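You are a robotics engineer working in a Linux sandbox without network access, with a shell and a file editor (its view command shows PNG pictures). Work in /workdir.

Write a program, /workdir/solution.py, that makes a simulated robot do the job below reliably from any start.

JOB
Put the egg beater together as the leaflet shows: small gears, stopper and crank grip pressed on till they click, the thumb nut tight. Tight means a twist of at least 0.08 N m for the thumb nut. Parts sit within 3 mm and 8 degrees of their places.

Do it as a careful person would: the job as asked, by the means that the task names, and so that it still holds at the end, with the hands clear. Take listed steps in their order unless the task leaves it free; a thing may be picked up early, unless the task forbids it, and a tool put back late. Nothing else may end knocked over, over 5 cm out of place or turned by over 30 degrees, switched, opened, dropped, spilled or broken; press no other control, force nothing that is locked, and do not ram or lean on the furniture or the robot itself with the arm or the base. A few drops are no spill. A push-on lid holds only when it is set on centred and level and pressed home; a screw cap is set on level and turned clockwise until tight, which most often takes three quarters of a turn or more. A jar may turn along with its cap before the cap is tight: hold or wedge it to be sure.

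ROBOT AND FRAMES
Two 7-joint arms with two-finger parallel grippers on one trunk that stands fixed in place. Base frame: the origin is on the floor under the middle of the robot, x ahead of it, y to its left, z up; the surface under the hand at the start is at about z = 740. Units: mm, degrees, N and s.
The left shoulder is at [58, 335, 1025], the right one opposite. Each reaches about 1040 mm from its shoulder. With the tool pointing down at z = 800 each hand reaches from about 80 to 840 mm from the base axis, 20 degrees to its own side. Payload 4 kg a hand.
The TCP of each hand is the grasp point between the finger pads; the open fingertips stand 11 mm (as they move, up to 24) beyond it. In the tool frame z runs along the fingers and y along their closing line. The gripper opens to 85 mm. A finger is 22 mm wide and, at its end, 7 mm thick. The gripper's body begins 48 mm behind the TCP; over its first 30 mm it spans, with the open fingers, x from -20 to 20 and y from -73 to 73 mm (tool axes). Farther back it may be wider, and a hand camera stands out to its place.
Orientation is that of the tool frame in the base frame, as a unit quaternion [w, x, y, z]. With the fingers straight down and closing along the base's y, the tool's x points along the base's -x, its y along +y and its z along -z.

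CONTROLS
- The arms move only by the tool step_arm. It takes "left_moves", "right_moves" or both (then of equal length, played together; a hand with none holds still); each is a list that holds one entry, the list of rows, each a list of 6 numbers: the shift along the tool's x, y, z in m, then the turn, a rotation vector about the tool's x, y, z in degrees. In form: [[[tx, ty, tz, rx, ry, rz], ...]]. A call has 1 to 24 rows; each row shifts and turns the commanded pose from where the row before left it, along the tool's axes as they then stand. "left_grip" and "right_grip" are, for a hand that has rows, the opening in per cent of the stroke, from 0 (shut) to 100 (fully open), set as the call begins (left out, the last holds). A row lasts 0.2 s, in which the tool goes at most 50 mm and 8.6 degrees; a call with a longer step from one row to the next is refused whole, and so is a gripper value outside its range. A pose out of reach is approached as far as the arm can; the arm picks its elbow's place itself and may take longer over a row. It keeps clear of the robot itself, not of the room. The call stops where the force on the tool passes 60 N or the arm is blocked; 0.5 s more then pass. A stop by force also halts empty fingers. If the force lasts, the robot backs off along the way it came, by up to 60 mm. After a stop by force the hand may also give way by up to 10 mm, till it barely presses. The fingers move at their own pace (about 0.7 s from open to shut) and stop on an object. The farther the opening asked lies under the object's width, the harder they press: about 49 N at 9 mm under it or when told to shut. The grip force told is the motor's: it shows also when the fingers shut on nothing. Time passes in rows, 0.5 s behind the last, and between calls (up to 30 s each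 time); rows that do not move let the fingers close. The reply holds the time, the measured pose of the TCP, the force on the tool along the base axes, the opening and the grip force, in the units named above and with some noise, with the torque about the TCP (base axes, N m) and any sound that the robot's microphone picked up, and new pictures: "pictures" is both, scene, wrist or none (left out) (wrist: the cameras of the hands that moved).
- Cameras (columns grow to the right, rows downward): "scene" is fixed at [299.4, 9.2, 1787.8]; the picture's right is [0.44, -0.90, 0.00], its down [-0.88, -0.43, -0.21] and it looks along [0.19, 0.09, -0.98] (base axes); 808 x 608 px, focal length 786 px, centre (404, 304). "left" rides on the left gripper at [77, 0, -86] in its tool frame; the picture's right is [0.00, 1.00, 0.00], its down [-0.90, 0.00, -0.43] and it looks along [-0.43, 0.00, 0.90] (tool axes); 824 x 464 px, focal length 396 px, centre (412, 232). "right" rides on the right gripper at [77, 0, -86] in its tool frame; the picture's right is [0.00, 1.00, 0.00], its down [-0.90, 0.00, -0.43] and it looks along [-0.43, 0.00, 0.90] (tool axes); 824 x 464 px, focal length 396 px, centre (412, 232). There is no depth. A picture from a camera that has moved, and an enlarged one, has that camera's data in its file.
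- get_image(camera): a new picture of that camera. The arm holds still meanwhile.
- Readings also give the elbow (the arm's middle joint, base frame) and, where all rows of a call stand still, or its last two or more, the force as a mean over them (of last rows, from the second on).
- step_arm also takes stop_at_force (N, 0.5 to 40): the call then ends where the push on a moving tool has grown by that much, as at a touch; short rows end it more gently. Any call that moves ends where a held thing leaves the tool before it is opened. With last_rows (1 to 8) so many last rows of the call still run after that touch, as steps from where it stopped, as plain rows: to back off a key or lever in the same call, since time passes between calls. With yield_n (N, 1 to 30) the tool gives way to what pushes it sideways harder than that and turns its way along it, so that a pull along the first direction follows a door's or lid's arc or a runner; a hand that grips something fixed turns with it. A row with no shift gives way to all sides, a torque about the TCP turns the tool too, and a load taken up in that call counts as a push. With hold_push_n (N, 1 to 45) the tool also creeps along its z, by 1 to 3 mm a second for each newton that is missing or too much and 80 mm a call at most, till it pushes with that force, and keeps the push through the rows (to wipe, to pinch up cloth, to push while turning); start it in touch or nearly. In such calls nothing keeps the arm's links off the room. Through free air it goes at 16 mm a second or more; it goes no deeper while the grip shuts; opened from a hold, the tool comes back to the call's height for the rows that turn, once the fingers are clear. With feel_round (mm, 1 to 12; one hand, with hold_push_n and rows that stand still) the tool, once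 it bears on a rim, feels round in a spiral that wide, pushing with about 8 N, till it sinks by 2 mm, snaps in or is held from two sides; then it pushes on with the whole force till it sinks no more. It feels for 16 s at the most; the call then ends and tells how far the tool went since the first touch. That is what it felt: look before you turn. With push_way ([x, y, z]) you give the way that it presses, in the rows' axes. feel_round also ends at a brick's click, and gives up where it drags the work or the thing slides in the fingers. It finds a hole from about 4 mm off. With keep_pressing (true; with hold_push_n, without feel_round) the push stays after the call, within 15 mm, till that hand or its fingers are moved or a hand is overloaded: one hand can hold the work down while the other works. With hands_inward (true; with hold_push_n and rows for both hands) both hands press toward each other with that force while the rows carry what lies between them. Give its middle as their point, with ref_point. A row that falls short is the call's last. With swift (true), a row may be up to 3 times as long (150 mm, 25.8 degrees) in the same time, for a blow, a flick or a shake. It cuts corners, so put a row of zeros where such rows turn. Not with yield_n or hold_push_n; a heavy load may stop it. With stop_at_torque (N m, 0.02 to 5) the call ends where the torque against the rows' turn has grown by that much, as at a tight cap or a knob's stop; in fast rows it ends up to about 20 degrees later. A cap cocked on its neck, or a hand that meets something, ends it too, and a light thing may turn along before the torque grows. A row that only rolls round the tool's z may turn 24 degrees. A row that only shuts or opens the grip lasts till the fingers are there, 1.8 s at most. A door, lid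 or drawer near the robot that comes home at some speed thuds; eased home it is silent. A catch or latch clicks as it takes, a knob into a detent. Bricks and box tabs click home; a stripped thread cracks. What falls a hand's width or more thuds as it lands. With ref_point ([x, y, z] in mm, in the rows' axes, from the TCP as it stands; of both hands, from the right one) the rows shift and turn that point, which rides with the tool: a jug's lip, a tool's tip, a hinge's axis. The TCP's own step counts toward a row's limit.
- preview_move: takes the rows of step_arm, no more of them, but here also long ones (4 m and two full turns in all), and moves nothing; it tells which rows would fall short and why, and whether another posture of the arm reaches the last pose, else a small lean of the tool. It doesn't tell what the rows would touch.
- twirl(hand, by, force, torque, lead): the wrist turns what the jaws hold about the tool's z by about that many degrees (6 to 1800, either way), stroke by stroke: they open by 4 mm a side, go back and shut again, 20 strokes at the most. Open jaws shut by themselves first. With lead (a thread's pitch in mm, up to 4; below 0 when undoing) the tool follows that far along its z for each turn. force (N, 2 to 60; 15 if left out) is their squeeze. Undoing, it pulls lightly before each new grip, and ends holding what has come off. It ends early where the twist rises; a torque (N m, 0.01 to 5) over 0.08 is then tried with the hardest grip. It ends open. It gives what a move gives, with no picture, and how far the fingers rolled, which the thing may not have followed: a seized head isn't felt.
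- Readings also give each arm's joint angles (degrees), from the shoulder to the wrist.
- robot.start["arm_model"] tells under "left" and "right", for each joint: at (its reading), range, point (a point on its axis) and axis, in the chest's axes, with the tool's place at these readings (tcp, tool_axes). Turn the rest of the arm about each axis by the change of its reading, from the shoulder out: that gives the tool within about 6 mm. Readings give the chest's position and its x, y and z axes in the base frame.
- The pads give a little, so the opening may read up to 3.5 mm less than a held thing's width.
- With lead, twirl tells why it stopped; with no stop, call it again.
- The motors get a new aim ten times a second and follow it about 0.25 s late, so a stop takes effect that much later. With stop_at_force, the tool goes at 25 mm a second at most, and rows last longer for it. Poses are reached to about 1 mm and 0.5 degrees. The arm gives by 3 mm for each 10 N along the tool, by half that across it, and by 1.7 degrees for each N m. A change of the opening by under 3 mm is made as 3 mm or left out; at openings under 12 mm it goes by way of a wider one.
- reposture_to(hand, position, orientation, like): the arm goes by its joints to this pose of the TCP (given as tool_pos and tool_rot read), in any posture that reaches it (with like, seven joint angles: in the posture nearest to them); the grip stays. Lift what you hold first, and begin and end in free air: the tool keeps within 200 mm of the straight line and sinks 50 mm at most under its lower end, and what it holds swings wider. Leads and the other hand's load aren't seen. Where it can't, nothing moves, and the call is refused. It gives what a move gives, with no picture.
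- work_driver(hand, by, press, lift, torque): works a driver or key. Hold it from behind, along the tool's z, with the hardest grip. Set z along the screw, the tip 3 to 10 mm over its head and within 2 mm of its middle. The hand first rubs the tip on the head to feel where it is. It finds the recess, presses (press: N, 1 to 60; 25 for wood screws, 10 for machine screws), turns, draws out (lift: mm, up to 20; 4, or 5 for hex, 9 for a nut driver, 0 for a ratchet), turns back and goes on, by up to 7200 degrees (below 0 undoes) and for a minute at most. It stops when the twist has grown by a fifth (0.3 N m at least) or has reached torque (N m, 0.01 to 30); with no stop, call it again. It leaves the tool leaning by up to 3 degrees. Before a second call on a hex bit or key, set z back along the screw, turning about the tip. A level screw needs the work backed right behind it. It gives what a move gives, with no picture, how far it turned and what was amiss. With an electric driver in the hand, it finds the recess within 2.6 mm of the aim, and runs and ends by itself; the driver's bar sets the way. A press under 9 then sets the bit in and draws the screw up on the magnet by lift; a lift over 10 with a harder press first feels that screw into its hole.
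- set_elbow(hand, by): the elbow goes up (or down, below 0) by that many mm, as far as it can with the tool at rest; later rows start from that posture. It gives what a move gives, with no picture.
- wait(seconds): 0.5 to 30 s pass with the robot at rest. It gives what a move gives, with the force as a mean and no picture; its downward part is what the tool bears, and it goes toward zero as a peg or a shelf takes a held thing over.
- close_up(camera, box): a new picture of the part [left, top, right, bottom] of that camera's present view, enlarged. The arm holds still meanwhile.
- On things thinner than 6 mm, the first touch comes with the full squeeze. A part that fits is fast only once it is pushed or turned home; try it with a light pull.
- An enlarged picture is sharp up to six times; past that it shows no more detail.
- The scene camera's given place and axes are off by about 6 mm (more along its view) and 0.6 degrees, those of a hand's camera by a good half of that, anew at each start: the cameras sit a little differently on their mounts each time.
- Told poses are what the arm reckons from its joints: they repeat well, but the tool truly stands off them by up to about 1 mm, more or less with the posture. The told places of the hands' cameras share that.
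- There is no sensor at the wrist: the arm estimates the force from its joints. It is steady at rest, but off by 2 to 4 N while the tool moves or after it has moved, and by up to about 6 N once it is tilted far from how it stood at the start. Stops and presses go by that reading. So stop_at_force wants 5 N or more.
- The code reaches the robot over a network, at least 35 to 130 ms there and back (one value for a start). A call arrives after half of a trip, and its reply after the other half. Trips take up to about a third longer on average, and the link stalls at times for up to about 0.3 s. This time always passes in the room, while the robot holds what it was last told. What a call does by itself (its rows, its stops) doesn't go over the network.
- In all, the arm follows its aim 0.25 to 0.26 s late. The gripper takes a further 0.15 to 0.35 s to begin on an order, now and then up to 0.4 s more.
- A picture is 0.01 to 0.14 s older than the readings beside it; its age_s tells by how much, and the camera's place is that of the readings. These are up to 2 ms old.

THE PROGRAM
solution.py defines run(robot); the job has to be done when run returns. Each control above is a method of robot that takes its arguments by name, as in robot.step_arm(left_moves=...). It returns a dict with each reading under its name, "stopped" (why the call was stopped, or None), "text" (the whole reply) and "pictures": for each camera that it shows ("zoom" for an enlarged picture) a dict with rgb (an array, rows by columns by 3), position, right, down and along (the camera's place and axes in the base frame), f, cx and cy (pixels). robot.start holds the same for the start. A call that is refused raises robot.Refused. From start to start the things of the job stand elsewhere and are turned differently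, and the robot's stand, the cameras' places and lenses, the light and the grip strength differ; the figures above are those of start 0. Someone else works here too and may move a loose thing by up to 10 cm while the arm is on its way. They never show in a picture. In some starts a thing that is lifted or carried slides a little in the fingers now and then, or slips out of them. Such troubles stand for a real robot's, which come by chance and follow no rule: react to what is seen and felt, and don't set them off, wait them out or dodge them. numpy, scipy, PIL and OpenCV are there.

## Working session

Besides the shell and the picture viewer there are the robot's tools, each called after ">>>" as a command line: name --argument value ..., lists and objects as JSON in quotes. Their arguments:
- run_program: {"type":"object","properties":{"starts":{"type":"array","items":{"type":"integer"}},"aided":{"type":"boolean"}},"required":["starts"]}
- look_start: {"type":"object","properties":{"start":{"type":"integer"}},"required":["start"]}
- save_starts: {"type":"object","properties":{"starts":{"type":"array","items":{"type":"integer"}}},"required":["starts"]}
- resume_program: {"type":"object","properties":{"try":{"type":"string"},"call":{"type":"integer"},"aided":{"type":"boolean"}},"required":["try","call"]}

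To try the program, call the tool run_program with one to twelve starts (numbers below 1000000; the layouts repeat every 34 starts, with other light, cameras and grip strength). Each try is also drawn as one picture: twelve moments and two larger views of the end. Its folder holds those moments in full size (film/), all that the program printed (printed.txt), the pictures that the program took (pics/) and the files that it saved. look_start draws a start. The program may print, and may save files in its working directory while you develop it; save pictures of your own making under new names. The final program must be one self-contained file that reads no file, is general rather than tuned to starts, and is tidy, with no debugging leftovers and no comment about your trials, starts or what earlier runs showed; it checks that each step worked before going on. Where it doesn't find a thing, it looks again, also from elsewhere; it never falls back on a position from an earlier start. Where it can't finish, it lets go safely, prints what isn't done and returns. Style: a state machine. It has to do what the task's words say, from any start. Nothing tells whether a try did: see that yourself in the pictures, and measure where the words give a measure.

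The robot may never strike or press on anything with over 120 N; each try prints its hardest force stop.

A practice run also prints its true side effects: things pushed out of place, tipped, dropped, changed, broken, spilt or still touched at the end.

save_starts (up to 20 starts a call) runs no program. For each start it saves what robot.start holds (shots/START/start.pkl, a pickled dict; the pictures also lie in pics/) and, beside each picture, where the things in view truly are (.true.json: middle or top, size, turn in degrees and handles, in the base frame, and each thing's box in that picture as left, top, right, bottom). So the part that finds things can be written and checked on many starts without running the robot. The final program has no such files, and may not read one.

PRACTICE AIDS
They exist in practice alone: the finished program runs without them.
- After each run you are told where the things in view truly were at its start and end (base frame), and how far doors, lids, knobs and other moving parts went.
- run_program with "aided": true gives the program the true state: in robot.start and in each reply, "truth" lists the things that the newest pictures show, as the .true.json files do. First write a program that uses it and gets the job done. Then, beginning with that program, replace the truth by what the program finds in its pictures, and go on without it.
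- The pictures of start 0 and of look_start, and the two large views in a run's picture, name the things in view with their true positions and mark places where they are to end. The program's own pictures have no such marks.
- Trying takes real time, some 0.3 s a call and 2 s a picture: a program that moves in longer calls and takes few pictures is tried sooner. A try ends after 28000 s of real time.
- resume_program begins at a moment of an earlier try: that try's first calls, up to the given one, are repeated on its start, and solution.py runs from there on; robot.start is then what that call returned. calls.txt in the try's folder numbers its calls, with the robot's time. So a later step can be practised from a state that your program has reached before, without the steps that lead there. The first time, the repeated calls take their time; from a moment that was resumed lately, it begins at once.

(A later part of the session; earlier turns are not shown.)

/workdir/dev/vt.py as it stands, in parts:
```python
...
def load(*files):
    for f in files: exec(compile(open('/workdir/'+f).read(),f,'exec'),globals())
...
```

```bash
cd /workdir && cat src/45_gripper.py src/50_world.py src/60_arm.py
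```

```text
# ---------------------------------------------------------------------------
# The gripper (tool frame)
# ---------------------------------------------------------------------------

STROKE = 85.0
PAD_WIDTH = 22.0
WRIST_TO_TCP = 309.0
FINGERS_DOWN = np.diag([-1.0, 1.0, -1.0])
CAMERA_IN_TOOL = Pose((77.0, 0.0, -86.0), frame((-0.4314, 0.0, 0.9021), (0.0, 1.0, 0.0)))


def fingertip(gap):
    """How far the fingertips stand beyond the TCP; they swing on links."""
    link = 57.15
    return 24.4 - link + math.sqrt(link ** 2 - (gap / 2 - 5.7) ** 2)


def finger_blocks(gap, play=0.0):
    """Boxes round both fingers, from their tips back to the knuckles, as they open from gap by play."""
    inner, outer, tip = gap / 2, (gap + play) / 2, fingertip(gap)
    knuckle = float(np.interp(gap + play, (0.0, 34.0, STROKE), (63.0, 68.0, 75.0)))
    one = [((-11, inner, tip - 7), (11, outer + 7.5, tip)),
           ((-11, inner, tip - 38), (11, outer + 13, tip - 7)),
           ((-14, inner + 1, tip - 42), (14, outer + 22, tip - 27)),
           ((-20, inner - 2, tip - 62), (20, outer + 33, tip - 39)),
           ((-20, 0, -60), (20, (outer + 33 + knuckle) / 2, tip - 58)),
           ((-22, 0, -98), (22, knuckle, -48))]
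    other = [((low[0], -high[1], low[2]), (high[0], -low[1], high[2])) for low, high in one]
    return [(np.array(low, float), np.array(high, float)) for low, high in one + other]


@functools.lru_cache(maxsize=None)
def gripper_skin(gap, play=0.0):
    """Points all over the gripper, its camera and the wrist."""
    parts = [box_skin(low, high, 4.5 if high[0] < 12 else 11.0) for low, high in finger_blocks(gap, play)]
    housings = [((35, -16, -145), (100, 16, -83)), ((-59, -22, -127), (-30, 22, -83)),
                ((-40, -50, -172), (82, 50, -141))]
    parts += [box_skin(np.array(low), np.array(high), 14.0) for low, high in housings]
    parts += [ring(40.0, z, 16) for z in (-88, -104, -122)]
    parts += [ring(50.0, z, 12) for z in range(-190, -380, -30)]
    return np.vstack(parts)


# ---------------------------------------------------------------------------
# What is known to be on the table, and how near the gripper comes to it
# ---------------------------------------------------------------------------

class Ground:
    """A grid of square cells over the part of the table that the arms can reach."""

    CELL = 4.0
    XS = np.arange(120.0, 1040.0, CELL)
    YS = np.arange(-800.0, 800.0, CELL)

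    @classmethod
    def points(cls, z):
        x, y = np.meshgrid(cls.XS, cls.YS, indexing="ij")
        return np.stack([x, y, np.full_like(x, z)], axis=-1)

    @classmethod
    def read(cls, grid, points):
        i = np.clip(np.rint((points[..., 0] - cls.XS[0]) / cls.CELL), 0, len(cls.XS) - 1).astype(int)
        j = np.clip(np.rint((points[..., 1] - cls.YS[0]) / cls.CELL), 0, len(cls.YS) - 1).astype(int)
        return grid[i, j]


class World:
    """Things of known shape, and clutter of which only the ground plan is known."""

    FAR = 30.0
    CLUTTER_TOP = TABLE + 75.0

    def __init__(self):
        self.things = []
        self.to_clutter = np.full((len(Ground.XS), len(Ground.YS)), self.FAR, np.float32)

    def all(self, kind):
        return [thing for thing in self.things if thing.kind is kind]

    def the(self, kind):
        return next(iter(self.all(kind)), None)

    @staticmethod
    @contextlib.contextmanager
    def supposing(thing, pose):
        real, thing.pose = thing.pose, pose
        try:
            yield
        finally:
            thing.pose = real

    def set_clutter(self, cells):
        self.to_clutter = Ground.CELL * cv2.distanceTransform((~cells).astype(np.uint8), cv2.DIST_L2, 3) - 1.0

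    def floor(self, points):
        """The height of the mat or the table under each point."""
        mat = self.the(MAT_KIND)
        if mat is None:
            return np.full(np.shape(points)[:-1], MAT)
        on_mat = np.all(np.abs(mat.pose.local(points)[..., :2]) < mat.shape.hull.max(axis=0)[:2], axis=-1)
        return np.where(on_mat, MAT, TABLE)

    def floors_near(self, point):
        """The heights at which a part may rest near a point."""
        floors = set(self.floor(point + ring(35.0, 0.0, 12)))
        deck = self.the(DECK)
        if deck is not None and np.all(np.abs(deck.pose.local(point)[:2]) < (87, 60)):
            floors.add(deck.pose.p[2])
        return sorted(floors)

    def in_work_area(self, point):
        return bool(np.all(np.abs(self.the(MAT_KIND).pose.local(point)[:2]) < WORK_AREA))

    def hovering(self, thing, skip=()):
        """How far a thing is from resting on anything, or how deep it is sunk in."""
        return abs(float(self.distances(thing.hull, (thing, *skip), clutter=False).min()))

    @staticmethod
    def overlap(a, b):
        return b.shape.distance(b.pose.local(a.pose.apply(a.shape.core))).min() < 0.0

    def distances(self, points, skip=(), ground=True, clutter=True):
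        """Distance (up to FAR) from each point to the nearest thing."""
        nearest = np.full(len(points), self.FAR)
        if clutter:
            above = points[:, 2] - self.CLUTTER_TOP
            nearest = np.minimum(nearest, np.maximum(Ground.read(self.to_clutter, points), above))
        if ground:
            nearest = np.minimum(nearest, points[:, 2] - TABLE)
        for thing in self.things:
            if thing in skip or (thing.kind is MAT_KIND and not ground):
                continue
            hull = thing.hull
            low, high = hull.min(axis=0) - self.FAR, hull.max(axis=0) + self.FAR
            near = np.flatnonzero(points[:, 2] < high[2])
            near = near[np.all((points[near] > low) & (points[near] < high), axis=1)]
            nearest[near] = np.minimum(nearest[near], thing.shape.distance(thing.pose.local(points[near])))
        return nearest

    def clearance(self, poses, skin, skip=(), clutter=True):
        """For each pose, how near a skin of points that is put there comes to anything."""
        result = []
        for first in range(0, len(poses), 100):
            points = np.concatenate([pose.apply(skin) for pose in poses[first:first + 100]])
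            result.append(self.distances(points, skip, clutter=clutter).reshape(-1, len(skin)).min(axis=1))
        return np.concatenate(result) if result else np.zeros(0)

    def in_sight(self, points, eye, skip=()):
        """The share of the points that nothing hides from an eye there."""
        steps = np.arange(6.0, 170.0, 3.0)[:, None]
        trails = points[:, None] + steps * unit(eye - points)[:, None]
        free = self.distances(trails.reshape(-1, 3), skip, ground=False, clutter=False).reshape(len(points), -1) > 0.5
        return float(free.all(axis=1).mean())


# ---------------------------------------------------------------------------
# An arm with its gripper and its camera
# ---------------------------------------------------------------------------

class Trouble(Exception):
    """A move or a step did not come out as planned."""


class OutOfReach(Trouble):
    pass


def sweep(start, goal, twist, count):
    """Poses on the straight way from start to goal, the tool rolling by twist on the way."""
    swing = Rotation.from_matrix(goal.R @ turn(UP, -twist) @ start.R.T).as_rotvec()
    return [start.nudged(share * np.concatenate([goal.p - start.p, swing])).spun(share * twist)
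            for share in np.linspace(0.0, 1.0, count + 1)]


def twists(start, goal):
    """The rolls about the tool's axis that lead to the goal: the short way round, then the long way."""
    normal = np.cross(start.axis, goal.axis)
    swung = turn(normal, angle_between(start.axis, goal.axis)) @ start.R if normal.any() else start.R
    short = bearing((swung.T @ goal.R)[:, 0])
    return short, short - math.copysign(360.0, short)


def roof(heights):
    """The lowest concave line over evenly spaced heights."""
    line = np.array(heights, float)
    for i, j in itertools.combinations(range(len(line)), 2):
        line[i:j + 1] = np.maximum(line[i:j + 1], np.linspace(heights[i], heights[j], j - i + 1))
    return line


def row_between(a, b):
    vector = Rotation.from_matrix(a.R.T @ b.R).as_rotvec(degrees=True)
    return [float(v) for v in (*(a.local(b.p) / 1000.0), *vector)]


class Arm:
    UPPER_ARM, FOREARM = 421.0, 314.0
    ELBOW_UP = [0, 20, 0, 80, 0, 80, 0]
    ROWS_A_CALL = 24
    TRAVEL_MARGIN = 18.0

    def __init__(self, robot, side, world):
        self.robot, self.side, self.world = robot, side, world
        self.outward = 1.0 if side == "left" else -1.0
        self.shoulder = np.array(robot.start["chest position"]) + robot.start["arm_model"][side]["point"][1]
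        self.home = Pose((380.0, 520.0 * self.outward, 1070.0), frame(-UP, heading(0.0)))
        self.lens = Lens()
        self.load = None
        self.read(robot.start)

    def read(self, reply):
        w, x, y, z = reply[f"{self.side}_tool_rot"]
        self.tool = Pose(reply[f"{self.side}_tool_pos"], Rotation.from_quat([x, y, z, w]).as_matrix())
        self.gap = float(reply[f"{self.side}_finger_gap"])
        self.joints = np.array(reply[f"{self.side}_joint angles"], float)
        return reply

    # Reach

    def strain(self, pose):
        """0 for a pose that is easy with the elbow up, 1 at the edge of the arm's reach."""
        out = pose.p - WRIST_TO_TCP * pose.axis - self.shoulder
        span = float(np.linalg.norm(out))
        way = out / span
        along = (self.UPPER_ARM ** 2 - self.FOREARM ** 2 + span ** 2) / (2 * span)
        elbow = along * way + math.sqrt(max(self.UPPER_ARM ** 2 - along ** 2, 0.0)) * unit(UP - way[2] * way)
        wrist_bend = angle_between(out - elbow, pose.axis)
        return max(0.0, (span - 620) / 105, (380 - span) / 100, (wrist_bend - 92) / 20, (200 - out[0]) / 100)

    def can_follow(self, poses):
        rows = [row_between(a, b) for a, b in zip([self.tool] + poses, poses)]
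        try:
            reply = self.robot.preview_move(**{f"{self.side}_moves": [rows]})
        except self.robot.Refused:
            return False
        return "fall short" not in reply["text"]

    # Moves

    def step(self, rows, **options):
        """Run rows, in as many calls as they need; stop at the first call that is stopped."""
        if "opening" in options:
            options[f"{self.side}_grip"] = float(np.clip(100.0 * options.pop("opening") / STROKE, 0.0, 100.0))
        for first in range(0, len(rows), self.ROWS_A_CALL):
            batch = {f"{self.side}_moves": [rows[first:first + self.ROWS_A_CALL]]}
            reply = self.read(self.robot.step_arm(**batch, **options))
            if reply["stopped"]:
                break
        return reply

    def follow(self, poses, stride=45.0, **options):
        """Go straight from pose to pose, pausing at sharp corners."""
        rows, last, way = [], self.tool, None
        for pose in poses:
            if pose.distance(last) > 5.0:
                if way is not None and angle_between(way, pose.p - last.p) > 45:
                    rows.append([0.0] * 6)
                way = pose.p - last.p
            count = max(1, math.ceil(max(pose.distance(last) / stride, pose.angle(last) / 8.4)))
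            stops = [last.towards(pose, k / count) for k in range(count + 1)]
            rows += [row_between(a, b) for a, b in zip(stops, stops[1:])]
            last = pose
        return self.step(rows, **options)

    def go(self, poses, stride=45.0, **options):
        """Follow poses through free air, and make sure of arriving."""
        reply = self.follow(poses, stride, **options)
        if reply["stopped"]:
            raise Trouble(f"the {self.side} arm was stopped: {reply['stopped']}")
        if self.tool.distance(poses[-1]) > 6.0 or self.tool.angle(poses[-1]) > 4.0:
            raise OutOfReach(f"the {self.side} arm fell short")

    def set_gap(self, opening):
        return self.step([[0.0] * 6], opening=opening)

    def skin(self):
        """Points all over the gripper and what it holds."""
        skin = gripper_skin(round(self.gap))
        return skin if self.load is None else np.vstack([skin, self.load.hull])

    def route(self, start, goal, twist, skin):
        """Corners of a way that rises as far as it must to clear what lies between."""
        count = int(np.clip(max(goal.distance(start) / 35, abs(twist) / 20, goal.angle(start) / 20), 2, 16))
        poses = sweep(start, goal, twist, count)
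        rises, blocked = np.zeros(count + 1), np.arange(count + 1)
        while len(blocked) and rises.max() < 320:
            room = self.world.clearance([poses[k].raised(rises[k]) for k in blocked], skin)
            blocked = blocked[room < self.TRAVEL_MARGIN]
            rises[blocked] += 12.0
        padded = np.pad(rises, 1)
        rises = roof(np.maximum(rises, 0.6 * np.maximum(padded[:-2], padded[2:])))
        return [pose.raised(rise) for pose, rise in zip(poses, rises)] + [goal]

    def find_route(self, goal, onward, skin):
        for twist in twists(self.tool, goal):
            path = self.route(self.tool, goal, twist, skin)
            if self.can_follow(path + list(onward)):
                return path
        return None

    def travel(self, goal, onward=(), opening=None):
        """Go to a pose in free air, in a posture from which the onward poses are in reach too."""
        skin, options = self.skin(), {}
        if opening is not None:
            skin, options = np.vstack([skin, gripper_skin(round(opening))]), {"opening": opening}
        path = self.find_route(goal, onward, skin)
        if path is None:
            self.go_home(tidy=True)
            path = self.find_route(goal, onward, skin)
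        if path is None:
            raise OutOfReach(f"the {self.side} arm finds no way")
        self.go(path, 45.0 if self.load is None else 32.0, **options)

    def go_home(self, tidy=False):
        """Leave the work free, and straighten out a posture that has drifted."""
        if self.tool.distance(self.home) > 10.0 or self.tool.angle(self.home) > 5.0:
            path = self.find_route(self.home, (), self.skin())
            if path is None:
                self.follow([self.tool.raised(max(self.home.p[2] - self.tool.p[2], 1.0))])
            else:
                self.go(path)
        if tidy or self.tool.distance(self.home) > 10.0 or np.abs(self.joints[[2, 4]]).max() > 45.0:
            x, y, z, w = Rotation.from_matrix(self.home.R).as_quat().tolist()
            try:
                self.read(self.robot.reposture_to(hand=self.side, position=self.home.p.tolist(),
                                                  orientation=[w, x, y, z], like=self.ELBOW_UP))
            except self.robot.Refused as refusal:
                raise OutOfReach(f"the {self.side} arm cannot get home") from refusal

    # Pictures

    def look(self, point=None, radius=None):
        """A picture from the hand's camera: all of it, or enlarged round a point."""
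        if point is None:
            picture = self.robot.get_image(camera=self.side)["pictures"][self.side]
        else:
            picture = self.robot.close_up(camera=self.side, box=self.box_round(point, radius))["pictures"]["zoom"]
        return View(picture, self.lens, self.tool, self.gap)

    def box_round(self, point, radius):
        whole = self.robot.start["pictures"][self.side]
        size = np.array(whole["rgb"].shape[1::-1], float)
        x, y, depth = (self.tool @ CAMERA_IN_TOOL @ self.lens.mount).local(point)
        scale = whole["f"] / max(depth, 20.0)
        half = size / 2 * np.clip(2 * radius * scale / size[1], 1 / 6, 1.0)
        middle = np.clip((whole["cx"] + scale * x, whole["cy"] + scale * y), half, size - half)
        return [int(round(v)) for v in (*(middle - half), *(middle + half))]
```

```bash
cd /workdir && cat src/65_finding.py src/70_views.py src/75_planning.py
```

```text
# ---------------------------------------------------------------------------
# Finding things in pictures
# ---------------------------------------------------------------------------

MAT_TINT = np.array([-0.20, -0.14])
WORK_AREA = np.array([320.0, 490.0])


def has_colour(tints, colour):
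    depth = np.hypot(tints[..., 0], tints[..., 1])
    hue = np.degrees(np.arctan2(tints[..., 1], tints[..., 0]))
    if colour == "red":
        return (depth > 0.2) & (hue > -30) & (hue < 33)
    if colour == "yellow":
        return (depth > 0.6) & (hue > 66) & (hue < 110)
    if colour == "wood":
        return (depth > 0.15) & (depth < 0.85) & (hue > 33) & (hue < 105)
    return depth < 0.17


def learn_cast(views, mat):
    """Set a camera's grey point from the mat, whose own tint is known."""
    patch = mat.pose.apply(level_shifts(160, 355, 10) + UP * MAT_THICKNESS)
    views[0].lens.cast = np.median(np.vstack([view.sample(view.raw_tints, patch) for view in views]), axis=0) - MAT_TINT


def colour_share(thing, views):
    """In the view that suits it best, how much of a thing shows in its own colour."""
    shares = [0.0]
    for view in views:
        tints = view.sample(view.raw_tints, thing.pose.apply(thing.shape.core)) - view.lens.cast
        if len(tints) > 10:
            shares.append(float(has_colour(tints, thing.kind.colour).mean()))
    return max(shares)


def find_large(kind, poses, shifts, views, screens=()):
    """A large thing that stands about level, and how well the pictures bear it out."""
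    shape, results = kind.shape, []
    for pose in scan(shape, poses, shifts, views, 6.0, 5):
        pose = fit(shape, pose, views, (13, 9, 6, 4, 3), level=True, screens=screens)
        for turned in (pose, pose.spun(180)) if kind is DECK else (pose,):
            results.append((agreement(shape, turned, views, 2.5, screens), Thing(kind, turned)))
    return max(results, key=lambda result: result[0])


def resting(shape, R, middle, floor):
    """The pose with that rotation whose middle is over a point and whose lowest point is on a floor."""
    p = np.array(middle, float) - R @ shape.middle
    p[2] = floor - (shape.hull @ R[2]).min()
    return Pose(p, R)


@functools.lru_cache(maxsize=None)
def attitudes(kind):
    """The ways that a part may lie."""
    period = kind.shape.spin_period
    spins = np.arange(0.0, period, 10.0) if period else (0.0,)
    steepest = {WHEEL: 20, GEAR: 90, COLLAR: 90}.get(kind, 180)
    step = 15.0 if kind is WHISK else 18.0
    result = []
    for tilt in np.arange(0.0, steepest + 1, step):
        count = max(1, round(360 * math.sin(math.radians(tilt)) / step))
        result += [turn(heading(360 * k / count), tilt) @ turn(UP, spin) for k in range(count) for spin in spins]
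    return result


def screens_round(world, point, skip=()):
    """The things that may hide something at a point."""
    return [(thing.shape, thing.pose) for thing in world.things
            if thing not in skip and thing.kind not in (MAT_KIND, LEAFLET, TUB)
            and thing.shape.distance(thing.pose.local(point)) < 70]


def best_views(views, point, world, skip=()):
    """The views that show a point, the plainest first."""
    marks = point + ring(10.0, 0.0, 6)
    rated = []
    for view in views:
        shown = (view.frames(marks, 8.0) & ~view.fingers_hide(marks)).mean()
        if shown > 0.8:
            shown *= world.in_sight(marks, view.camera.p, skip)
            rated.append((shown * view.f / np.linalg.norm(view.camera.p - point), view))
    rated.sort(key=lambda item: -item[0])
    return [view for worth, view in rated if worth > 0.4 * rated[0][0]]


def recognise(kind, near, spread, views, world, skip=()):
    """A part of this kind within spread of a place, whichever way it lies, and how well it fits."""
    shape = kind.shape
    views = best_views(views, near, world, skip)[:4]
    if not views:
        return 0.0, None
    screens = screens_round(world, near, skip)
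    pixel = 1.0 / float(views[0].scale(near))
    slack = 0.1 * shape.radius ** 0.85 + 0.5 * pixel
    floors = world.floors_near(near)
    grid = level_shifts(spread, spread, slack)
    shifts = np.vstack([grid + UP * (floor - floors[0]) for floor in floors])
    poses = [resting(shape, R, near, floors[0]) for R in attitudes(kind)]
    tolerance = max(0.25, 0.8 * pixel)
    reaches = np.geomspace(2.2 * slack, 1.5 * tolerance, 6)
    results = []
    for pose in scan(shape, poses, shifts, views[:2], slack, 6, screens):
        thing = Thing(kind, fit(shape, pose, views, reaches, screens=screens))
        merit = agreement(shape, thing.pose, views, tolerance, screens)
        merit *= min(1.0, 0.2 + colour_share(thing, views))
        merit *= math.exp(-(max(0.0, world.hovering(thing, skip) - 3.0) / 8.0) ** 2)
        results.append((merit, thing))
    return max(results, key=lambda result: result[0])


def colour_spots(kind, views, world):
    """Places where the pictures show a patch of a part's colour, and of about its size, that is not explained."""
    area = 2.0 * kind.shape.radius ** 2
    places = []
    for view in views:
        known = [piece for thing in world.things if thing.kind not in (MAT_KIND, TUB) for piece in thing.pieces]
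        mask = has_colour(view.tints, kind.colour) & ~view.fingers & ~view.cover(known, 2)
        mask = cv2.morphologyEx(mask.astype(np.uint8), cv2.MORPH_OPEN, disc(2))
        _, _, stats, centres = cv2.connectedComponentsWithStats(mask)
        for size, centre in zip(stats[1:, cv2.CC_STAT_AREA], centres[1:]):
            place = view.on_level(centre, MAT + 0.45 * kind.shape.radius)
            share = size / float(view.scale(place)) ** 2 / area
            if 0.05 < share < 5.0 and world.in_work_area(place):
                places.append((math.exp(-abs(math.log(share / 0.7))), place))
    spots = []
    for worth, place in sorted(places, key=lambda item: -item[0]):
        spot = next((spot for spot in spots if np.linalg.norm(spot[1] - place) < 0.9 * kind.shape.radius), None)
        if spot is None:
            spots.append([worth, place])
        else:
            spot[0] += worth
    return [place for _, place in sorted(spots, key=lambda spot: -spot[0])]


def outline_spots(kind, views, world, count):
    """Places where the pictures show the outline of a grey part standing upright."""
    mat = world.the(MAT_KIND)
    places = mat.pose.apply(level_shifts(*WORK_AREA, 2.5) + UP * (MAT_THICKNESS - 2.0))
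    places = places[world.distances(places + 8.0 * UP, ground=False, clutter=False) > 8.0]
    return [pose.apply(kind.shape.middle) for pose in
            scan(kind.shape, [Pose(mat.pose.p)], places - mat.pose.p, views, 2.5, count)]


def find_parts(kind, wanted, views, world):
    """Look all over the work area for loose parts of a kind; add them to the world."""
    spots = colour_spots(kind, views, world)[:wanted + 4]
    if kind.colour == "grey":
        spots = outline_spots(kind, views, world, 4) + spots[:3]
    found = []
    for spot in spots:
        if any(merit > SURE and np.linalg.norm(thing.middle - spot) < kind.shape.radius for merit, thing in found):
            continue
        merit, thing = recognise(kind, spot, 0.45 * kind.shape.radius + 5.0, views, world)
        DBG.append((kind.name, spot, merit, thing))
        if merit > LIKELY and not any(world.overlap(thing, other) for m, other in found if m >= merit):
            found = [(m, other) for m, other in found if not world.overlap(thing, other)] + [(merit, thing)]
        if sum(merit > SURE for merit, _ in found) >= wanted:
            break
    things = [thing for _, thing in sorted(found, key=lambda item: -item[0])[:wanted]]
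    world.things += things
    return things


SURE, LIKELY = 0.9, 0.3
DBG = []


# ---------------------------------------------------------------------------
# Choosing where to look from
# ---------------------------------------------------------------------------

def slanted(slant, azimuth):
    """The unit vector that leans so many degrees from the vertical towards an azimuth."""
    return math.cos(math.radians(slant)) * UP + math.sin(math.radians(slant)) * heading(azimuth)


SIGHT_LINES = [UP] + [slanted(slant, azimuth) for slant in (15, 30, 45) for azimuth in range(0, 360, 30)]


def move_to_view(arm, point, distance, cost, thing=None):
    """Put the camera where it faces a point from that distance; cost rates a camera's pose."""
    world, choices = arm.world, []
    marks = point[None] if thing is None else (thing.hull[::max(1, len(thing.hull) // 12)] + point) / 2
    for back in SIGHT_LINES:
        hidden = 1.0 - world.in_sight(marks, point + distance * back, (thing,))
        for roll in range(0, 360, 30):
            camera = Pose(point + distance * back, frame(-back, heading(roll)))
            tool = camera @ CAMERA_IN_TOOL.inverse()
            strain = arm.strain(tool)
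            if strain < 0.95:
                effort = strain + angle_between(tool.axis, -UP) / 90 + tool.angle(arm.tool) / 200
                choices.append((cost(camera) + 6.0 * hidden + effort, tool))
    tries = 0
    for _, tool in sorted(choices, key=lambda choice: choice[0]):
        if world.clearance([tool], gripper_skin(round(STROKE)))[0] > Arm.TRAVEL_MARGIN:
            try:
                return arm.travel(tool, opening=STROKE if arm.load is None else None)
            except OutOfReach:
                tries += 1
                if tries == 3:
                    break
    raise OutOfReach(f"the {arm.side} camera cannot be brought over that place")


def overhead(camera):
    """Straight down, with the picture's top away from the robot."""
    return angle_between(camera.axis, -UP) / 12 + angle_between(camera.R[:, 0], heading(-90)) / 25


def towards(back):
    """A cost that asks for a view from one direction."""
    return lambda camera: angle_between(-camera.axis, back) / 15


# ---------------------------------------------------------------------------
# Choosing how to take a part and set it down
# ---------------------------------------------------------------------------

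SPINS = np.arange(0, 360, 15)
PLAY = 10.0
STAND_OFF = 45.0


def backed(tool, mm):
    return tool.shifted(-mm * tool.axis)


def exit_shifts(way):
    return [way * mm for mm in (5, 12, 25, STAND_OFF)] + [way * STAND_OFF + UP * mm for mm in (20, 45, 70)]


class Grasp:
    """A way of holding a part. The tool leans about its closing line, and the pads' leading corner goes to a depth.

    A shallow grasp keeps the pads within the part's girth, so that they clear the top that it lies on.
    """

    def __init__(self, kind, hold, lean, depth, shallow):
        self.hold, self.lean = hold, lean
        self.skin = gripper_skin(hold.width, PLAY)
        tip, side = fingertip(hold.width), 1.0 if lean <= 0 else -1.0
        aside = float(np.interp(abs(lean), (0, 20, 45, 70), (11, 5, 0, -5)))
        if shallow:
            aside = max(aside, PAD_WIDTH * math.cos(math.radians(lean)) - hold.width / 2 + 1.5)
        R = turn((0, 1, 0), lean) @ FINGERS_DOWN
        corner = R @ (side * PAD_WIDTH / 2, 0.0, tip)
        flip = turn((1, 0, 0), 180 if hold.from_below else 0)
        tool = Pose(UP * depth + flip @ (np.array([-side * aside, 0.0, 0.0]) - corner), flip @ R)
        self.tools = [Pose(R=turn(UP, spin)) @ tool for spin in SPINS]

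        across, _, along = tool.local(UP * np.linspace(*hold.span, 12)[:, None]).T
        bite = float(np.minimum(PAD_WIDTH / 2 - np.abs(across), tip - along).max())
        self.cost = hold.penalty + abs(lean) / 30 + 0.3 * max(0.0, 6.0 - bite) + 0.1 * shallow + 0.1 * (lean < 0)

        skin = gripper_skin(hold.width + 3, PLAY - 3)
        tools = self.tools if kind.shape.spin_period == 360 else self.tools[:1]
        gaps = [min(kind.shape.distance(backed(t, mm).apply(skin)).min() for mm in (0, 15)) for t in tools]
        self.usable = np.resize(np.array(gaps) > 1.0, len(SPINS)) & (bite > 2.2)


@functools.lru_cache(maxsize=None)
def grasps(kind):
    """Every grasp of a part, the plainest first."""
    result = [Grasp(kind, hold, lean, depth, shallow)
              for hold in kind.holds for lean in range(-hold.steepest, hold.steepest + 1, 10)
              for depth in hold.depths for shallow in {False, abs(lean) >= 20 and 20 < hold.width < 32}]
    return sorted((grasp for grasp in result if grasp.usable.any()), key=lambda grasp: grasp.cost)


def rate_tools(arm, tools, skin, skip, rise=0.0):
    """What it costs to bring the tool to each of some poses and away again; inf where it can't be done."""
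    costs = np.full(len(tools), np.inf)
    strains = np.array([arm.strain(tool) if tool.axis[2] < -0.25 else np.inf for tool in tools])
    for k in np.flatnonzero(strains < 1.0):
        strains[k] = max(strains[k], arm.strain(backed(tools[k], STAND_OFF)), arm.strain(tools[k].raised(rise)))
    able = np.flatnonzero(strains < 1.0)
    able = able[arm.world.clearance([tools[k] for k in able], skin, skip) > 0.4]
    near = [pose for k in able for pose in (tools[k].raised(6), backed(tools[k], 15).raised(2),
                                            backed(tools[k], 30), backed(tools[k], STAND_OFF))]
    for k, room in zip(able, arm.world.clearance(near, skin, skip).reshape(-1, 4).min(axis=1)):
        if room > 1.0:
            costs[k] = (1.5 * strains[k] ** 2 + (angle_between(tools[k].axis, -UP) / 45) ** 2
                        + 0.3 * max(0.0, 7.0 - room))
    return costs


@dataclass
class Plan:
    """One arm takes a part with a grasp, moves it out along a way, and sets it down at a goal."""
    cost: float
    arm: Arm
    grasp: Grasp
    tool: Pose
    way_out: np.ndarray
    goal: Pose


class Planner:
    """Plans for one part as it lies."""

    def __init__(self, thing, arms, banned=()):
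        self.thing, self.arms, self.banned = thing, arms, banned
        self.world = arms[0].world
        hull = thing.hull
        self.pose = thing.pose.raised(float(np.clip((self.world.floor(hull) - hull[:, 2]).max(), 0.0, 2.0)))
        self.pick_costs, self.ways_out = {}, {}

    def picks(self, arm, grasp):
        if (arm, grasp) not in self.pick_costs:
            tools = [self.pose @ tool for tool in grasp.tools]
            costs = np.where(grasp.usable, rate_tools(arm, tools, grasp.skin, (self.thing,), 80.0), np.inf)
            for k, tool in enumerate(tools):
                costs[k] += 2.0 * sum(arm is other and tool.angle(pose) < 25 for other, pose in self.banned)
            self.pick_costs[arm, grasp] = costs
        return self.pick_costs[arm, grasp]

    def exits(self):
        """The ways along which the part itself can come free."""
        def room(shifts):
            poses = [self.pose.shifted(shift) for shift in shifts]
            return self.world.clearance(poses, self.thing.shape.hull, (self.thing,), clutter=False).min()
        least = min(room([np.zeros(3)]), 0.0) - 1.0
        ways = [UP] + [slanted(slant, azimuth) for slant in (30, 60, 85) for azimuth in range(0, 360, 45)]
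        return [way for way in ways if room(exit_shifts(way)) > least]

    def way_out(self, grasp, k):
        """The steepest exit that the gripper can follow too, or None."""
        if (grasp, k) not in self.ways_out:
            tool = self.pose @ grasp.tools[k]
            self.ways_out[grasp, k] = next(
                (way for way in self.exits if self.world.clearance(
                    [tool.shifted(shift) for shift in exit_shifts(way)], grasp.skin, (self.thing,)).min() > 0.5), None)
        return self.ways_out[grasp, k]

    def to(self, goal, period, rise, limit=np.inf):
        """The cheapest plan that brings the part to a goal, spun by any multiple of period."""
        best = None
        allowed = (SPINS[None] - SPINS[:, None]) % period == 0
        for grasp, arm in itertools.product(grasps(self.thing.kind), self.arms):
            if grasp.cost >= limit:
                break
            picks = self.picks(arm, grasp)
            if grasp.cost + picks.min() >= limit:
                continue
            places = rate_tools(arm, [goal @ tool for tool in grasp.tools], grasp.skin, (self.thing,), rise)
            totals = np.where(allowed, grasp.cost + picks[:, None] + places[None], np.inf)
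            for k in np.argsort(totals.min(axis=1)):
                j = int(totals[k].argmin())
                if totals[k, j] >= limit:
                    break
                way = self.way_out(grasp, k)
                cost = np.inf if way is None else totals[k, j] + angle_between(way, UP) / 60
                if cost < limit:
                    limit = cost
                    best = Plan(cost, arm, grasp, grasp.tools[k], way, goal.spun(SPINS[j] - SPINS[k]))
        return best

    def by_way_of_mat(self, goal, period, rise, limit=np.inf):
        """The first half of the cheapest plan that lays the part on the mat and takes it anew."""
        best, kind, world = None, self.thing.kind, self.world
        for spot in free_spots(world, self.thing, (self.thing.pose.p + goal.p) / 2):
            for tilt in kind.rests:
                for azimuth in range(0, 360, 45) if tilt else (0,):
                    rest = resting(kind.shape, turn(heading(azimuth), tilt), spot, MAT)
                    first = self.to(rest, 15, 40.0, limit)
                    if first is not None:
                        with world.supposing(self.thing, first.goal):
                            second = Planner(self.thing, self.arms).to(goal, period, rise, limit - first.cost)
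                        if second is not None:
                            best, limit = first, first.cost + second.cost
            if best is not None:
                break
        return best


def free_spots(world, thing, near):
    """A few roomy places on the mat, well apart, those that are handy for both arms first."""
    places = world.the(MAT_KIND).pose.apply(level_shifts(130, 320, 15) + UP * MAT_THICKNESS)
    room = np.full(len(places), 120.0)
    for other in world.things:
        if other is not thing and other.kind is not MAT_KIND:
            room = np.minimum(room, other.shape.distance(other.pose.local(places + 10 * UP)))
    worth = room - 0.15 * np.linalg.norm(places - near, axis=1) - 0.15 * np.linalg.norm(places - (520, 0, MAT), axis=1)
    worth[room < thing.shape.radius + 10.0] = -np.inf
    spots = []
    while len(spots) < 4 and np.isfinite(worth.max()):
        spots.append(places[worth.argmax()])
        worth[np.linalg.norm(places - spots[-1], axis=1) < 110] = -np.inf
    return spots
```

```bash
cd /workdir && cat dev/log.py dev/e5.py dev/vt.py dev/sv.py dev/pl.py dev/t_plan.py lay.py mont.py; ls runs; cat shots/0/pics/*scene*.true.json | head -c 5000
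```

```text
# ---- dev: logging
import pickle, time, builtins
LOG=open('log.txt','w'); T0=time.time()
np.set_printoptions(precision=2,suppress=True,linewidth=200)
def log(*a): builtins.print(*a,file=LOG,flush=True)
def pack(v): return dict(jpg=cv2.imencode('.png',v.rgb)[1],told=(v.told.p,v.told.R),f=v.f,centre=v.centre,tool=None if v.tool is None else (v.tool.p,v.tool.R),gap=v.gap,side=getattr(v,'side',None),mount=(v.lens.mount.p,v.lens.mount.R),cast=v.lens.cast)
def run(robot):
    world=World(); arms={s:Arm(robot,s,world) for s in ('left','right')}
    T={t['name']:t for t in robot.start['truth']}
    c=np.array(T['egg beater board']['centre'],float); c[2]=MAT
    if 'egg beater leaflet' in T:
        l=T['egg beater leaflet']; R=turn(UP,l['yaw']+90); world.things.append(Thing(LEAFLET,Pose(np.array([*l['centre'][:2],740])-R[:,0]*95.5,R)))
    out=[]
    arms['right'].go_home()
    for side in ('left','right'):
        a=arms[side]; sg=a.outward
        for p in [np.array([570,150*sg-30,MAT])]+[c+(u,v*sg,0) for u,v in ((140,150),(-20,370),(-120,170))]:
            move_to_view(a,p,420,overhead)
            v=a.look(); v.side=side; out.append(pack(v)); log(side,p,v.camera.p,v.camera.axis,a.joints)
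        a.go_home()
    pickle.dump(out,open('survey.pkl','wb')); log('real',time.time()-T0)
# offline helpers
import pickle,sys,inspect,numpy as np
from scipy.optimize import least_squares
np.set_printoptions(precision=2,suppress=True,linewidth=160)
sys.path.insert(0,'/workdir')
from mont import mont
def load(*files):
    for f in files: exec(compile(open('/workdir/'+f).read(),f,'exec'),globals())
def draw(view,items,tol=0.2):
    im=view.rgb.copy()
    for shape,pose in items:
        m=Matches(view,shape,pose,3*tol); h=m.hits(tol)
        for u,ok in zip(view.project(m.points),h): cv2.circle(im,(int(round(u[0]*8)),int(round(u[1]*8))),12,(0,255,0) if ok else (255,0,255),-1,cv2.LINE_AA,3)
    return im
def fitdims(builder,free,poses,views,fixed={},reaches=(1.5,1.,.7,.5,.4,.3,.3),mount=None,verbose=True,prior=0.3):
    """poses: one per view (free) or a single shared pose"""
    par={k:v.default for k,v in inspect.signature(builder).parameters.items()}; par.update(fixed)
    single=not isinstance(poses,list); poses=[poses] if single else list(poses)
    for reach in reaches:
        sh=builder(**par); data=[]
        for i,v in enumerate(views):
            pose=poses[0 if single else i]; eye=pose.local(v.camera.p)
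            P,T,ex=sh.edges(eye); m=Matches(v,sh,pose,reach)
            W=pose.apply(P); idx=np.array([np.argmin(((W-q)**2).sum(1)) for q in m.points],int)
            J=[]
            for k in free:
                p2=dict(par); p2[k]+=0.01; P2=builder(**p2).edges(eye)[0]
                J.append((((P2-P)[idx]@pose.R.T)*m.normals).sum(1)/0.01 if len(P2)==len(P) else np.zeros(len(idx)))
            A=np.zeros((len(idx),6*len(poses))); j=0 if single else i
            A[:,6*j:6*j+6]=motion_rows(m.points,m.normals,pose.p)
            own=-motion_rows(v.told.local(m.points),m.normals@v.told.R,v.told.local(v.camera.p))*(mount is not None)
            data.append((m,np.hstack([np.array(J).T.reshape(len(idx),-1),own,A])))
        A=np.vstack([d[1] for d in data]); off=np.concatenate([d[0].offsets for d in data])
        damp=np.array([prior]*len(free)+[.05]*3+[2e3]*3+[.01,.01,.01,1,1,1]*len(poses)); st=np.zeros(A.shape[1])
        for _ in range(4):
            w=np.concatenate([m.weights(m.offsets-a@st) for m,a in data]); st=np.linalg.solve((A.T*w)@A+np.diag(damp),(A.T*w)@off)
        for k,s in zip(free,st): par[k]+=s
        n=len(free)
        if mount is not None:
            b=mount.nudged(st[n:n+6]); mount.p,mount.R=b.p,b.R
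        poses=[p.nudged(st[n+6+6*i:n+12+6*i]) for i,p in enumerate(poses)]
    if verbose: print(builder.__name__,{k:round(float(par[k]),2) for k in free},'agree',[round(agreement(builder(**par),poses[0 if single else i],[v]),2) for i,v in enumerate(views)])
    return par,(poses[0] if single else poses)
def rv(R): return np.degrees(Rotation.from_matrix(R).as_rotvec())
import glob,json
def load_all(upto='99'): load(*[f[9:] for f in sorted(glob.glob('/workdir/src/*.py')) if f[13:15]<=upto])
def unpack(d,mounts=None):
    R=d['told'][1]
    pic=dict(rgb=cv2.imdecode(d['jpg'],1),right=R[:,0],down=R[:,1],along=R[:,2],position=d['told'][0],f=d['f'],cx=d['centre'][0]+.5,cy=d['centre'][1]+.5)
    L=Lens(); L.mount=Pose(*d['mount']); L.cast=d.get('cast',L.cast)
    v=View(pic,mounts[d['side']] if mounts else L,Pose(*d['tool']) if d['tool'] else None,d['gap']); v.side=d['side']; return v
def truth(s):
    T={}
    for c in ('scene','left','right'):
        for t in json.load(open(f'/workdir/shots/{s%34}/pics/000_{c}.true.json'))['things']: T[(t['name'],tuple(t['centre']))]=t
    return list(T.values())
exec(open('/workdir/dev/vt.py').read()); load_all()
import time,os
def survey(d):
    s=int(d.split('start')[1]); T=truth(s); M={'left':Lens(),'right':Lens()}
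    V=[unpack(x,M) for x in pickle.load(open(d+'/survey.pkl','rb'))][:8]
    b=[t for t in T if t['name']=='egg beater board'][0]; m=Pose((*b['centre'][:2],TABLE)).spun(b['yaw']+90)
    for k,(p,R) in pickle.load(open(f'/tmp/mount{s}.pkl','rb')).items(): M[k].mount=Pose(p,R)
    return s,T,V,m
DIRS=sorted(glob.glob('/workdir/runs/01[12]_*'))
exec(open('/workdir/dev/sv.py').read())
KINDS={k.name:k for k in (MAT_KIND,LEAFLET,STAND,TUB,DECK,WHISK,GEAR,STOPPER,WHEEL,COLLAR,NUT,GRIP)}
class FakeRobot:
    def __init__(s,n): s.start=pickle.load(open(f'/workdir/shots/{n%34}/start.pkl','rb'))
exec(open('/workdir/dev/pl.py').read())
SEATS=[(WHISK,Pose((44,0,0)),15,80),(WHISK,Pose((-44,0,0)),15,80),(GEAR,Pose((44,0,4)).spun(15),30,30),(GEAR,Pose((-44,0,4)).spun(15),30,30),(STOPPER,Pose((69,-40,-5)),15,30),(WHEEL,Pose((0,0,4)),360,50),(COLLAR,Pose((0,0,23)),15,30),(NUT,Pose((0,0,30)),15,30),(GRIP,Pose((58,0,22)),15,30)]
for f in sorted(glob.glob('/tmp/world*.pkl'))[int(sys.argv[1])::2]:
    s=int(f[10:-4]); w=World(); w.things=[Thing(KINDS[n],Pose(p,R)) for n,p,R in pickle.load(open(f,'rb'))]
    for t in w.things[5:]: t.pose=t.pose.raised(max(0,(w.floor(t.hull)-t.hull[:,2]).max()))
    rb=FakeRobot(s); arms=[Arm(rb,x,w) for x in('left','right')]; out=f'{s}'; done=[]; t0=time.time()
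    for kind,seat,period,rise in [(DECK,None,180,40)]+SEATS:
        goal=w.the(TUB).pose.raised(85) if kind is DECK else w.the(DECK).pose@seat
        th=[t for t in w.all(kind) if t not in done][0]; P=Planner(th,arms); p=P.to(goal,period,rise); tag=''
        if p is None or p.cost>6:
            q=P.by_way_of_mat(goal,period,rise,np.inf if p is None else p.cost-1)
            if q: tag='R'; p=q
        out+=f' | {kind.name[-4:]} '+('NONE' if p is None else f"{tag}{p.arm.side[0]}{p.grasp.lean}{'*' if p.grasp.hold.penalty else ''} {p.cost:.1f}"+('' if p.way_out[2]>.99 else 'w'))
        th.pose=p.goal if p and not tag else goal; done.append(th)
    print(out,f't{time.time()-t0:.0f}',flush=True)
import json,pickle,collections
short={'beater tub':'tub','gear deck':'deck','whisk head':'wh','crank wheel':'wheel','steel collar':'col','small gear':'gear','thumb nut':'nut','crank grip':'grip','filler stopper':'stop','egg beater board':'board','whisk stand':'stand'}
others=collections.defaultdict(list)
for s in range(34):
    T={}
    for c in ['scene','left','right']:
        t=json.load(open(f'shots/{s}/pics/000_{c}.true.json'))
        for x in t['things']:
            T[(x['name'],tuple(x.get('centre',x.get('top',[0,0,0]))))]=x
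    st=pickle.load(open(f'shots/{s}/start.pkl','rb'))
    print(s,len(T),st['left_tool_pos'],st['right_tool_pos'], st['chest position'], st['pictures']['scene']['position'])
    print('   ',' | '.join(f"{short[k[0]]} {int(k[1][0])},{int(k[1][1])},{int(k[1][2])} y{int(x.get('yaw',0))}"+(f" t{x.get('tilt')}" if x.get('tilt') else '') for k,x in sorted(T.items()) if k[0] in short))
    for k,x in T.items():
        others[k[0]].append(x)
for k,v in others.items():
    print(k,len(v),set(tuple(x.get('size',[])) for x in v), v[0])
import sys,pickle,numpy as np
from PIL import Image,ImageDraw
def mont(ims,out,cols=2,scale=1.0,labels=None):
    ims=[Image.fromarray(i) if isinstance(i,np.ndarray) else i for i in ims]
    w=int(max(i.width for i in ims)*scale);h=int(max(i.height for i in ims)*scale)
    W=Image.new('RGB',(w*cols,h*((len(ims)+cols-1)//cols)))
    for k,i in enumerate(ims):
        if scale!=1: i=i.resize((int(i.width*scale),int(i.height*scale)),Image.LANCZOS)
        i=i.convert('RGB')
        if labels: ImageDraw.Draw(i).text((4,4),str(labels[k]),fill=(255,255,0))
        W.paste(i,((k%cols)*w,(k//cols)*h))
    W.save(out)
if __name__=='__main__':
    S=pickle.load(open(sys.argv[1],'rb'))
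    names=sys.argv[3:] or list(S)
    mont([S[n]['rgb'] for n in names],sys.argv[2],labels=names)
003_start0
004_start4
005_start10
005_start16
005_start30
005_start31
005_start4
005_start5
006_start8
007_start3
010_start3
011_start11
012_start34
012_start38
012_start39
012_start44
012_start50
012_start51
012_start56
012_start57
012_start59
012_start60
012_start62
012_start65
{"time_s": 0.0, "things": [{"name": "beater tub", "centre": [529.0, -38.0, 788.0], "size": [170.0, 110.0, 80.0], "yaw": -92.0, "tilt": 0, "foot_top_z": [748.0, 828.0], "box": [430, 257, 585, 395]}, {"name": "gear deck", "centre": [594.0, 241.0, 774.0], "size": [174.0, 120.0, 53.0], "yaw": -143.0, "tilt": 0, "foot_top_z": [748.0, 800.0], "box": [301, 135, 393, 267]}, {"name": "whisk head", "centre": [624.0, 5.0, 767.0], "size": [48.0, 48.0, 78.0], "yaw": -88.0, "tilt": 79, "foot_top_z": [727.0, 808.0], "box": [479, 228, 526, 281]}, {"name": "whisk head", "centre": [449.0, -182.0, 767.0], "size": [48.0, 48.0, 78.0], "yaw": 39.0, "tilt": 79, "foot_top_z": [727.0, 808.0], "box": [546, 415, 607, 453]}, {"name": "crank wheel", "centre": [379.0, 58.0, 764.0], "size": [95.0, 59.0, 33.0], "yaw": 28.0, "tilt": 0, "foot_top_z": [748.0, 781.0], "box": [362, 362, 411, 438]}, {"name": "steel collar", "centre": [420.0, -25.0, 751.0], "size": [26.0, 26.0, 7.0], "yaw": 99.0, "tilt": 0, "foot_top_z": [748.0, 755.0], "box": [446, 390, 466, 410]}, {"name": "small gear", "centre": [658.0, -154.0, 754.0], "size": [27.0, 27.0, 12.0], "yaw": -179.0, "tilt": 0, "foot_top_z": [748.0, 760.0], "box": [606, 275, 631, 299]}, {"name": "small gear", "centre": [343.0, -57.0, 754.0], "size": [27.0, 27.0, 12.0], "yaw": 85.0, "tilt": 0, "foot_top_z": [748.0, 760.0], "box": [440, 452, 465, 476]}, {"name": "thumb nut", "centre": [361.0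, 266.0, 756.0], "size": [30.0, 30.0, 16.0], "yaw": 154.0, "tilt": 0, "foot_top_z": [748.0, 764.0], "box": [228, 327, 253, 352]}, {"name": "crank grip", "centre": [323.0, 171.0, 754.0], "size": [23.0, 23.0, 34.0], "yaw": 139.0, "tilt": 69, "foot_top_z": [734.0, 775.0], "box": [280, 383, 300, 413]}, {"name": "filler stopper", "centre": [338.0, -221.0, 757.0], "size": [24.0, 24.0, 18.0], "yaw": -103.0, "tilt": 0, "foot_top_z": [748.0, 766.0], "box": [557, 518, 578, 538]}, {"name": "egg beater board", "centre": [499.0, -37.0, 744.0], "size": [735.0, 340.0, 8.0], "yaw": -92.0, "tilt": 0, "foot_top_z": [740.0, 748.0], "box": [195, 157, 744, 602]}, {"name": "whisk stand", "centre": [592.0, -275.0, 782.0], "size": [160.0, 68.0, 69.0], "yaw": -92.0, "tilt": 0, "foot_top_z": [748.0, 817.0], "box": [616, 314, 723, 381]}]}
```

View /workdir/start0/pics/000_scene.png

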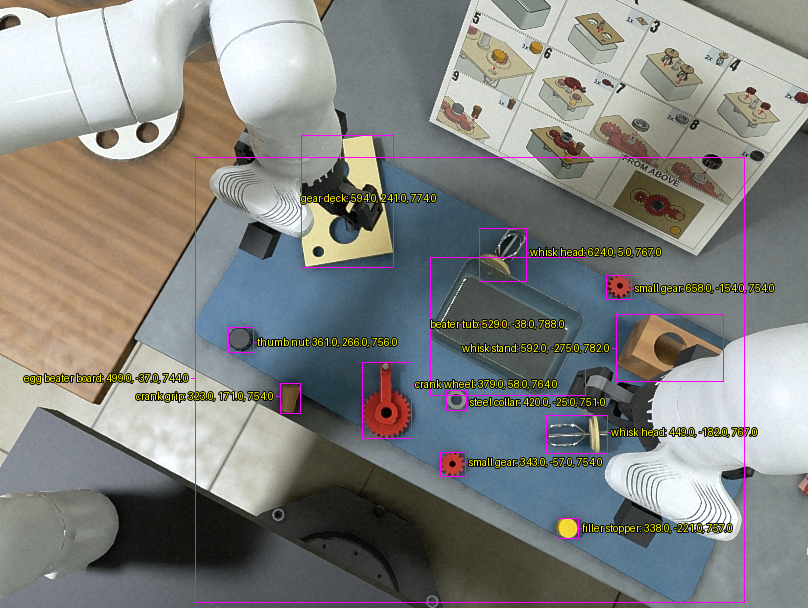

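```bash
cd /workdir && python3 - <<'E'
import json,collections,numpy as np,math
O=collections.defaultdict(list)
kit={'beater tub','gear deck','whisk head','crank wheel','steel collar','small gear','thumb nut','crank grip','filler stopper','egg beater board','whisk stand'}
for s in range(34):
    T={}
    for c in ['scene','left','right']:
        for x in json.load(open(f'shots/{s}/pics/000_{c}.true.json'))['things']:
            T[(x['name'],tuple(x.get('centre',x.get('top',[0,0,0]))))]=x
    b=[x for k,x in T.items() if k[0]=='egg beater board'][0]
    a=math.radians(b['yaw']+90); R=np.array([[math.cos(a),math.sin(a)],[-math.sin(a),math.cos(a)]])
    for k,x in T.items():
        if k[0] not in kit and k[0]!='egg beater leaflet':
            O[k[0]].append((s,(R@(np.array(k[1][:2])-b['centre'][:2])).round().astype(int).tolist(),k[1][2],x.get('size')))
for k,v in O.items(): print(k,len(v),v[0][3],[(a,b,int(c)) for a,b,c,_ in v][:12])
E
cat runs/012_start34/calls.txt | head -8; ls runs/012_start34
```

```text
egg carrier 2 [149.0, 149.0, 60.0] [(1, [39, 585], 770), (21, [48, 615], 770)]
red napkin 16 None [(2, [19, -550], 756), (3, [46, -480], 756), (4, [47, -505], 756), (10, [56, -534], 756), (11, [42, -532], 756), (17, [69, -480], 756), (18, [34, -562], 756), (19, [22, -509], 756), (20, [46, -512], 756), (22, [25, -563], 756), (23, [51, -532], 756), (25, [50, -482], 756)]
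egg bread half 2 [93.0, 49.0, 17.0] [(20, [-130, -705], 748), (20, [-42, -705], 748)]
1 0.1 s preview_move
2 0.2 s preview_move
3 5.5 s step_arm
4 7.1 s step_arm
5 7.3 s preview_move
6 12.6 s step_arm
7 13.6 s step_arm
8 13.7 s get_image
calls.txt
film
film.png
log.txt
pics
printed.txt
solution.py
survey.pkl
```

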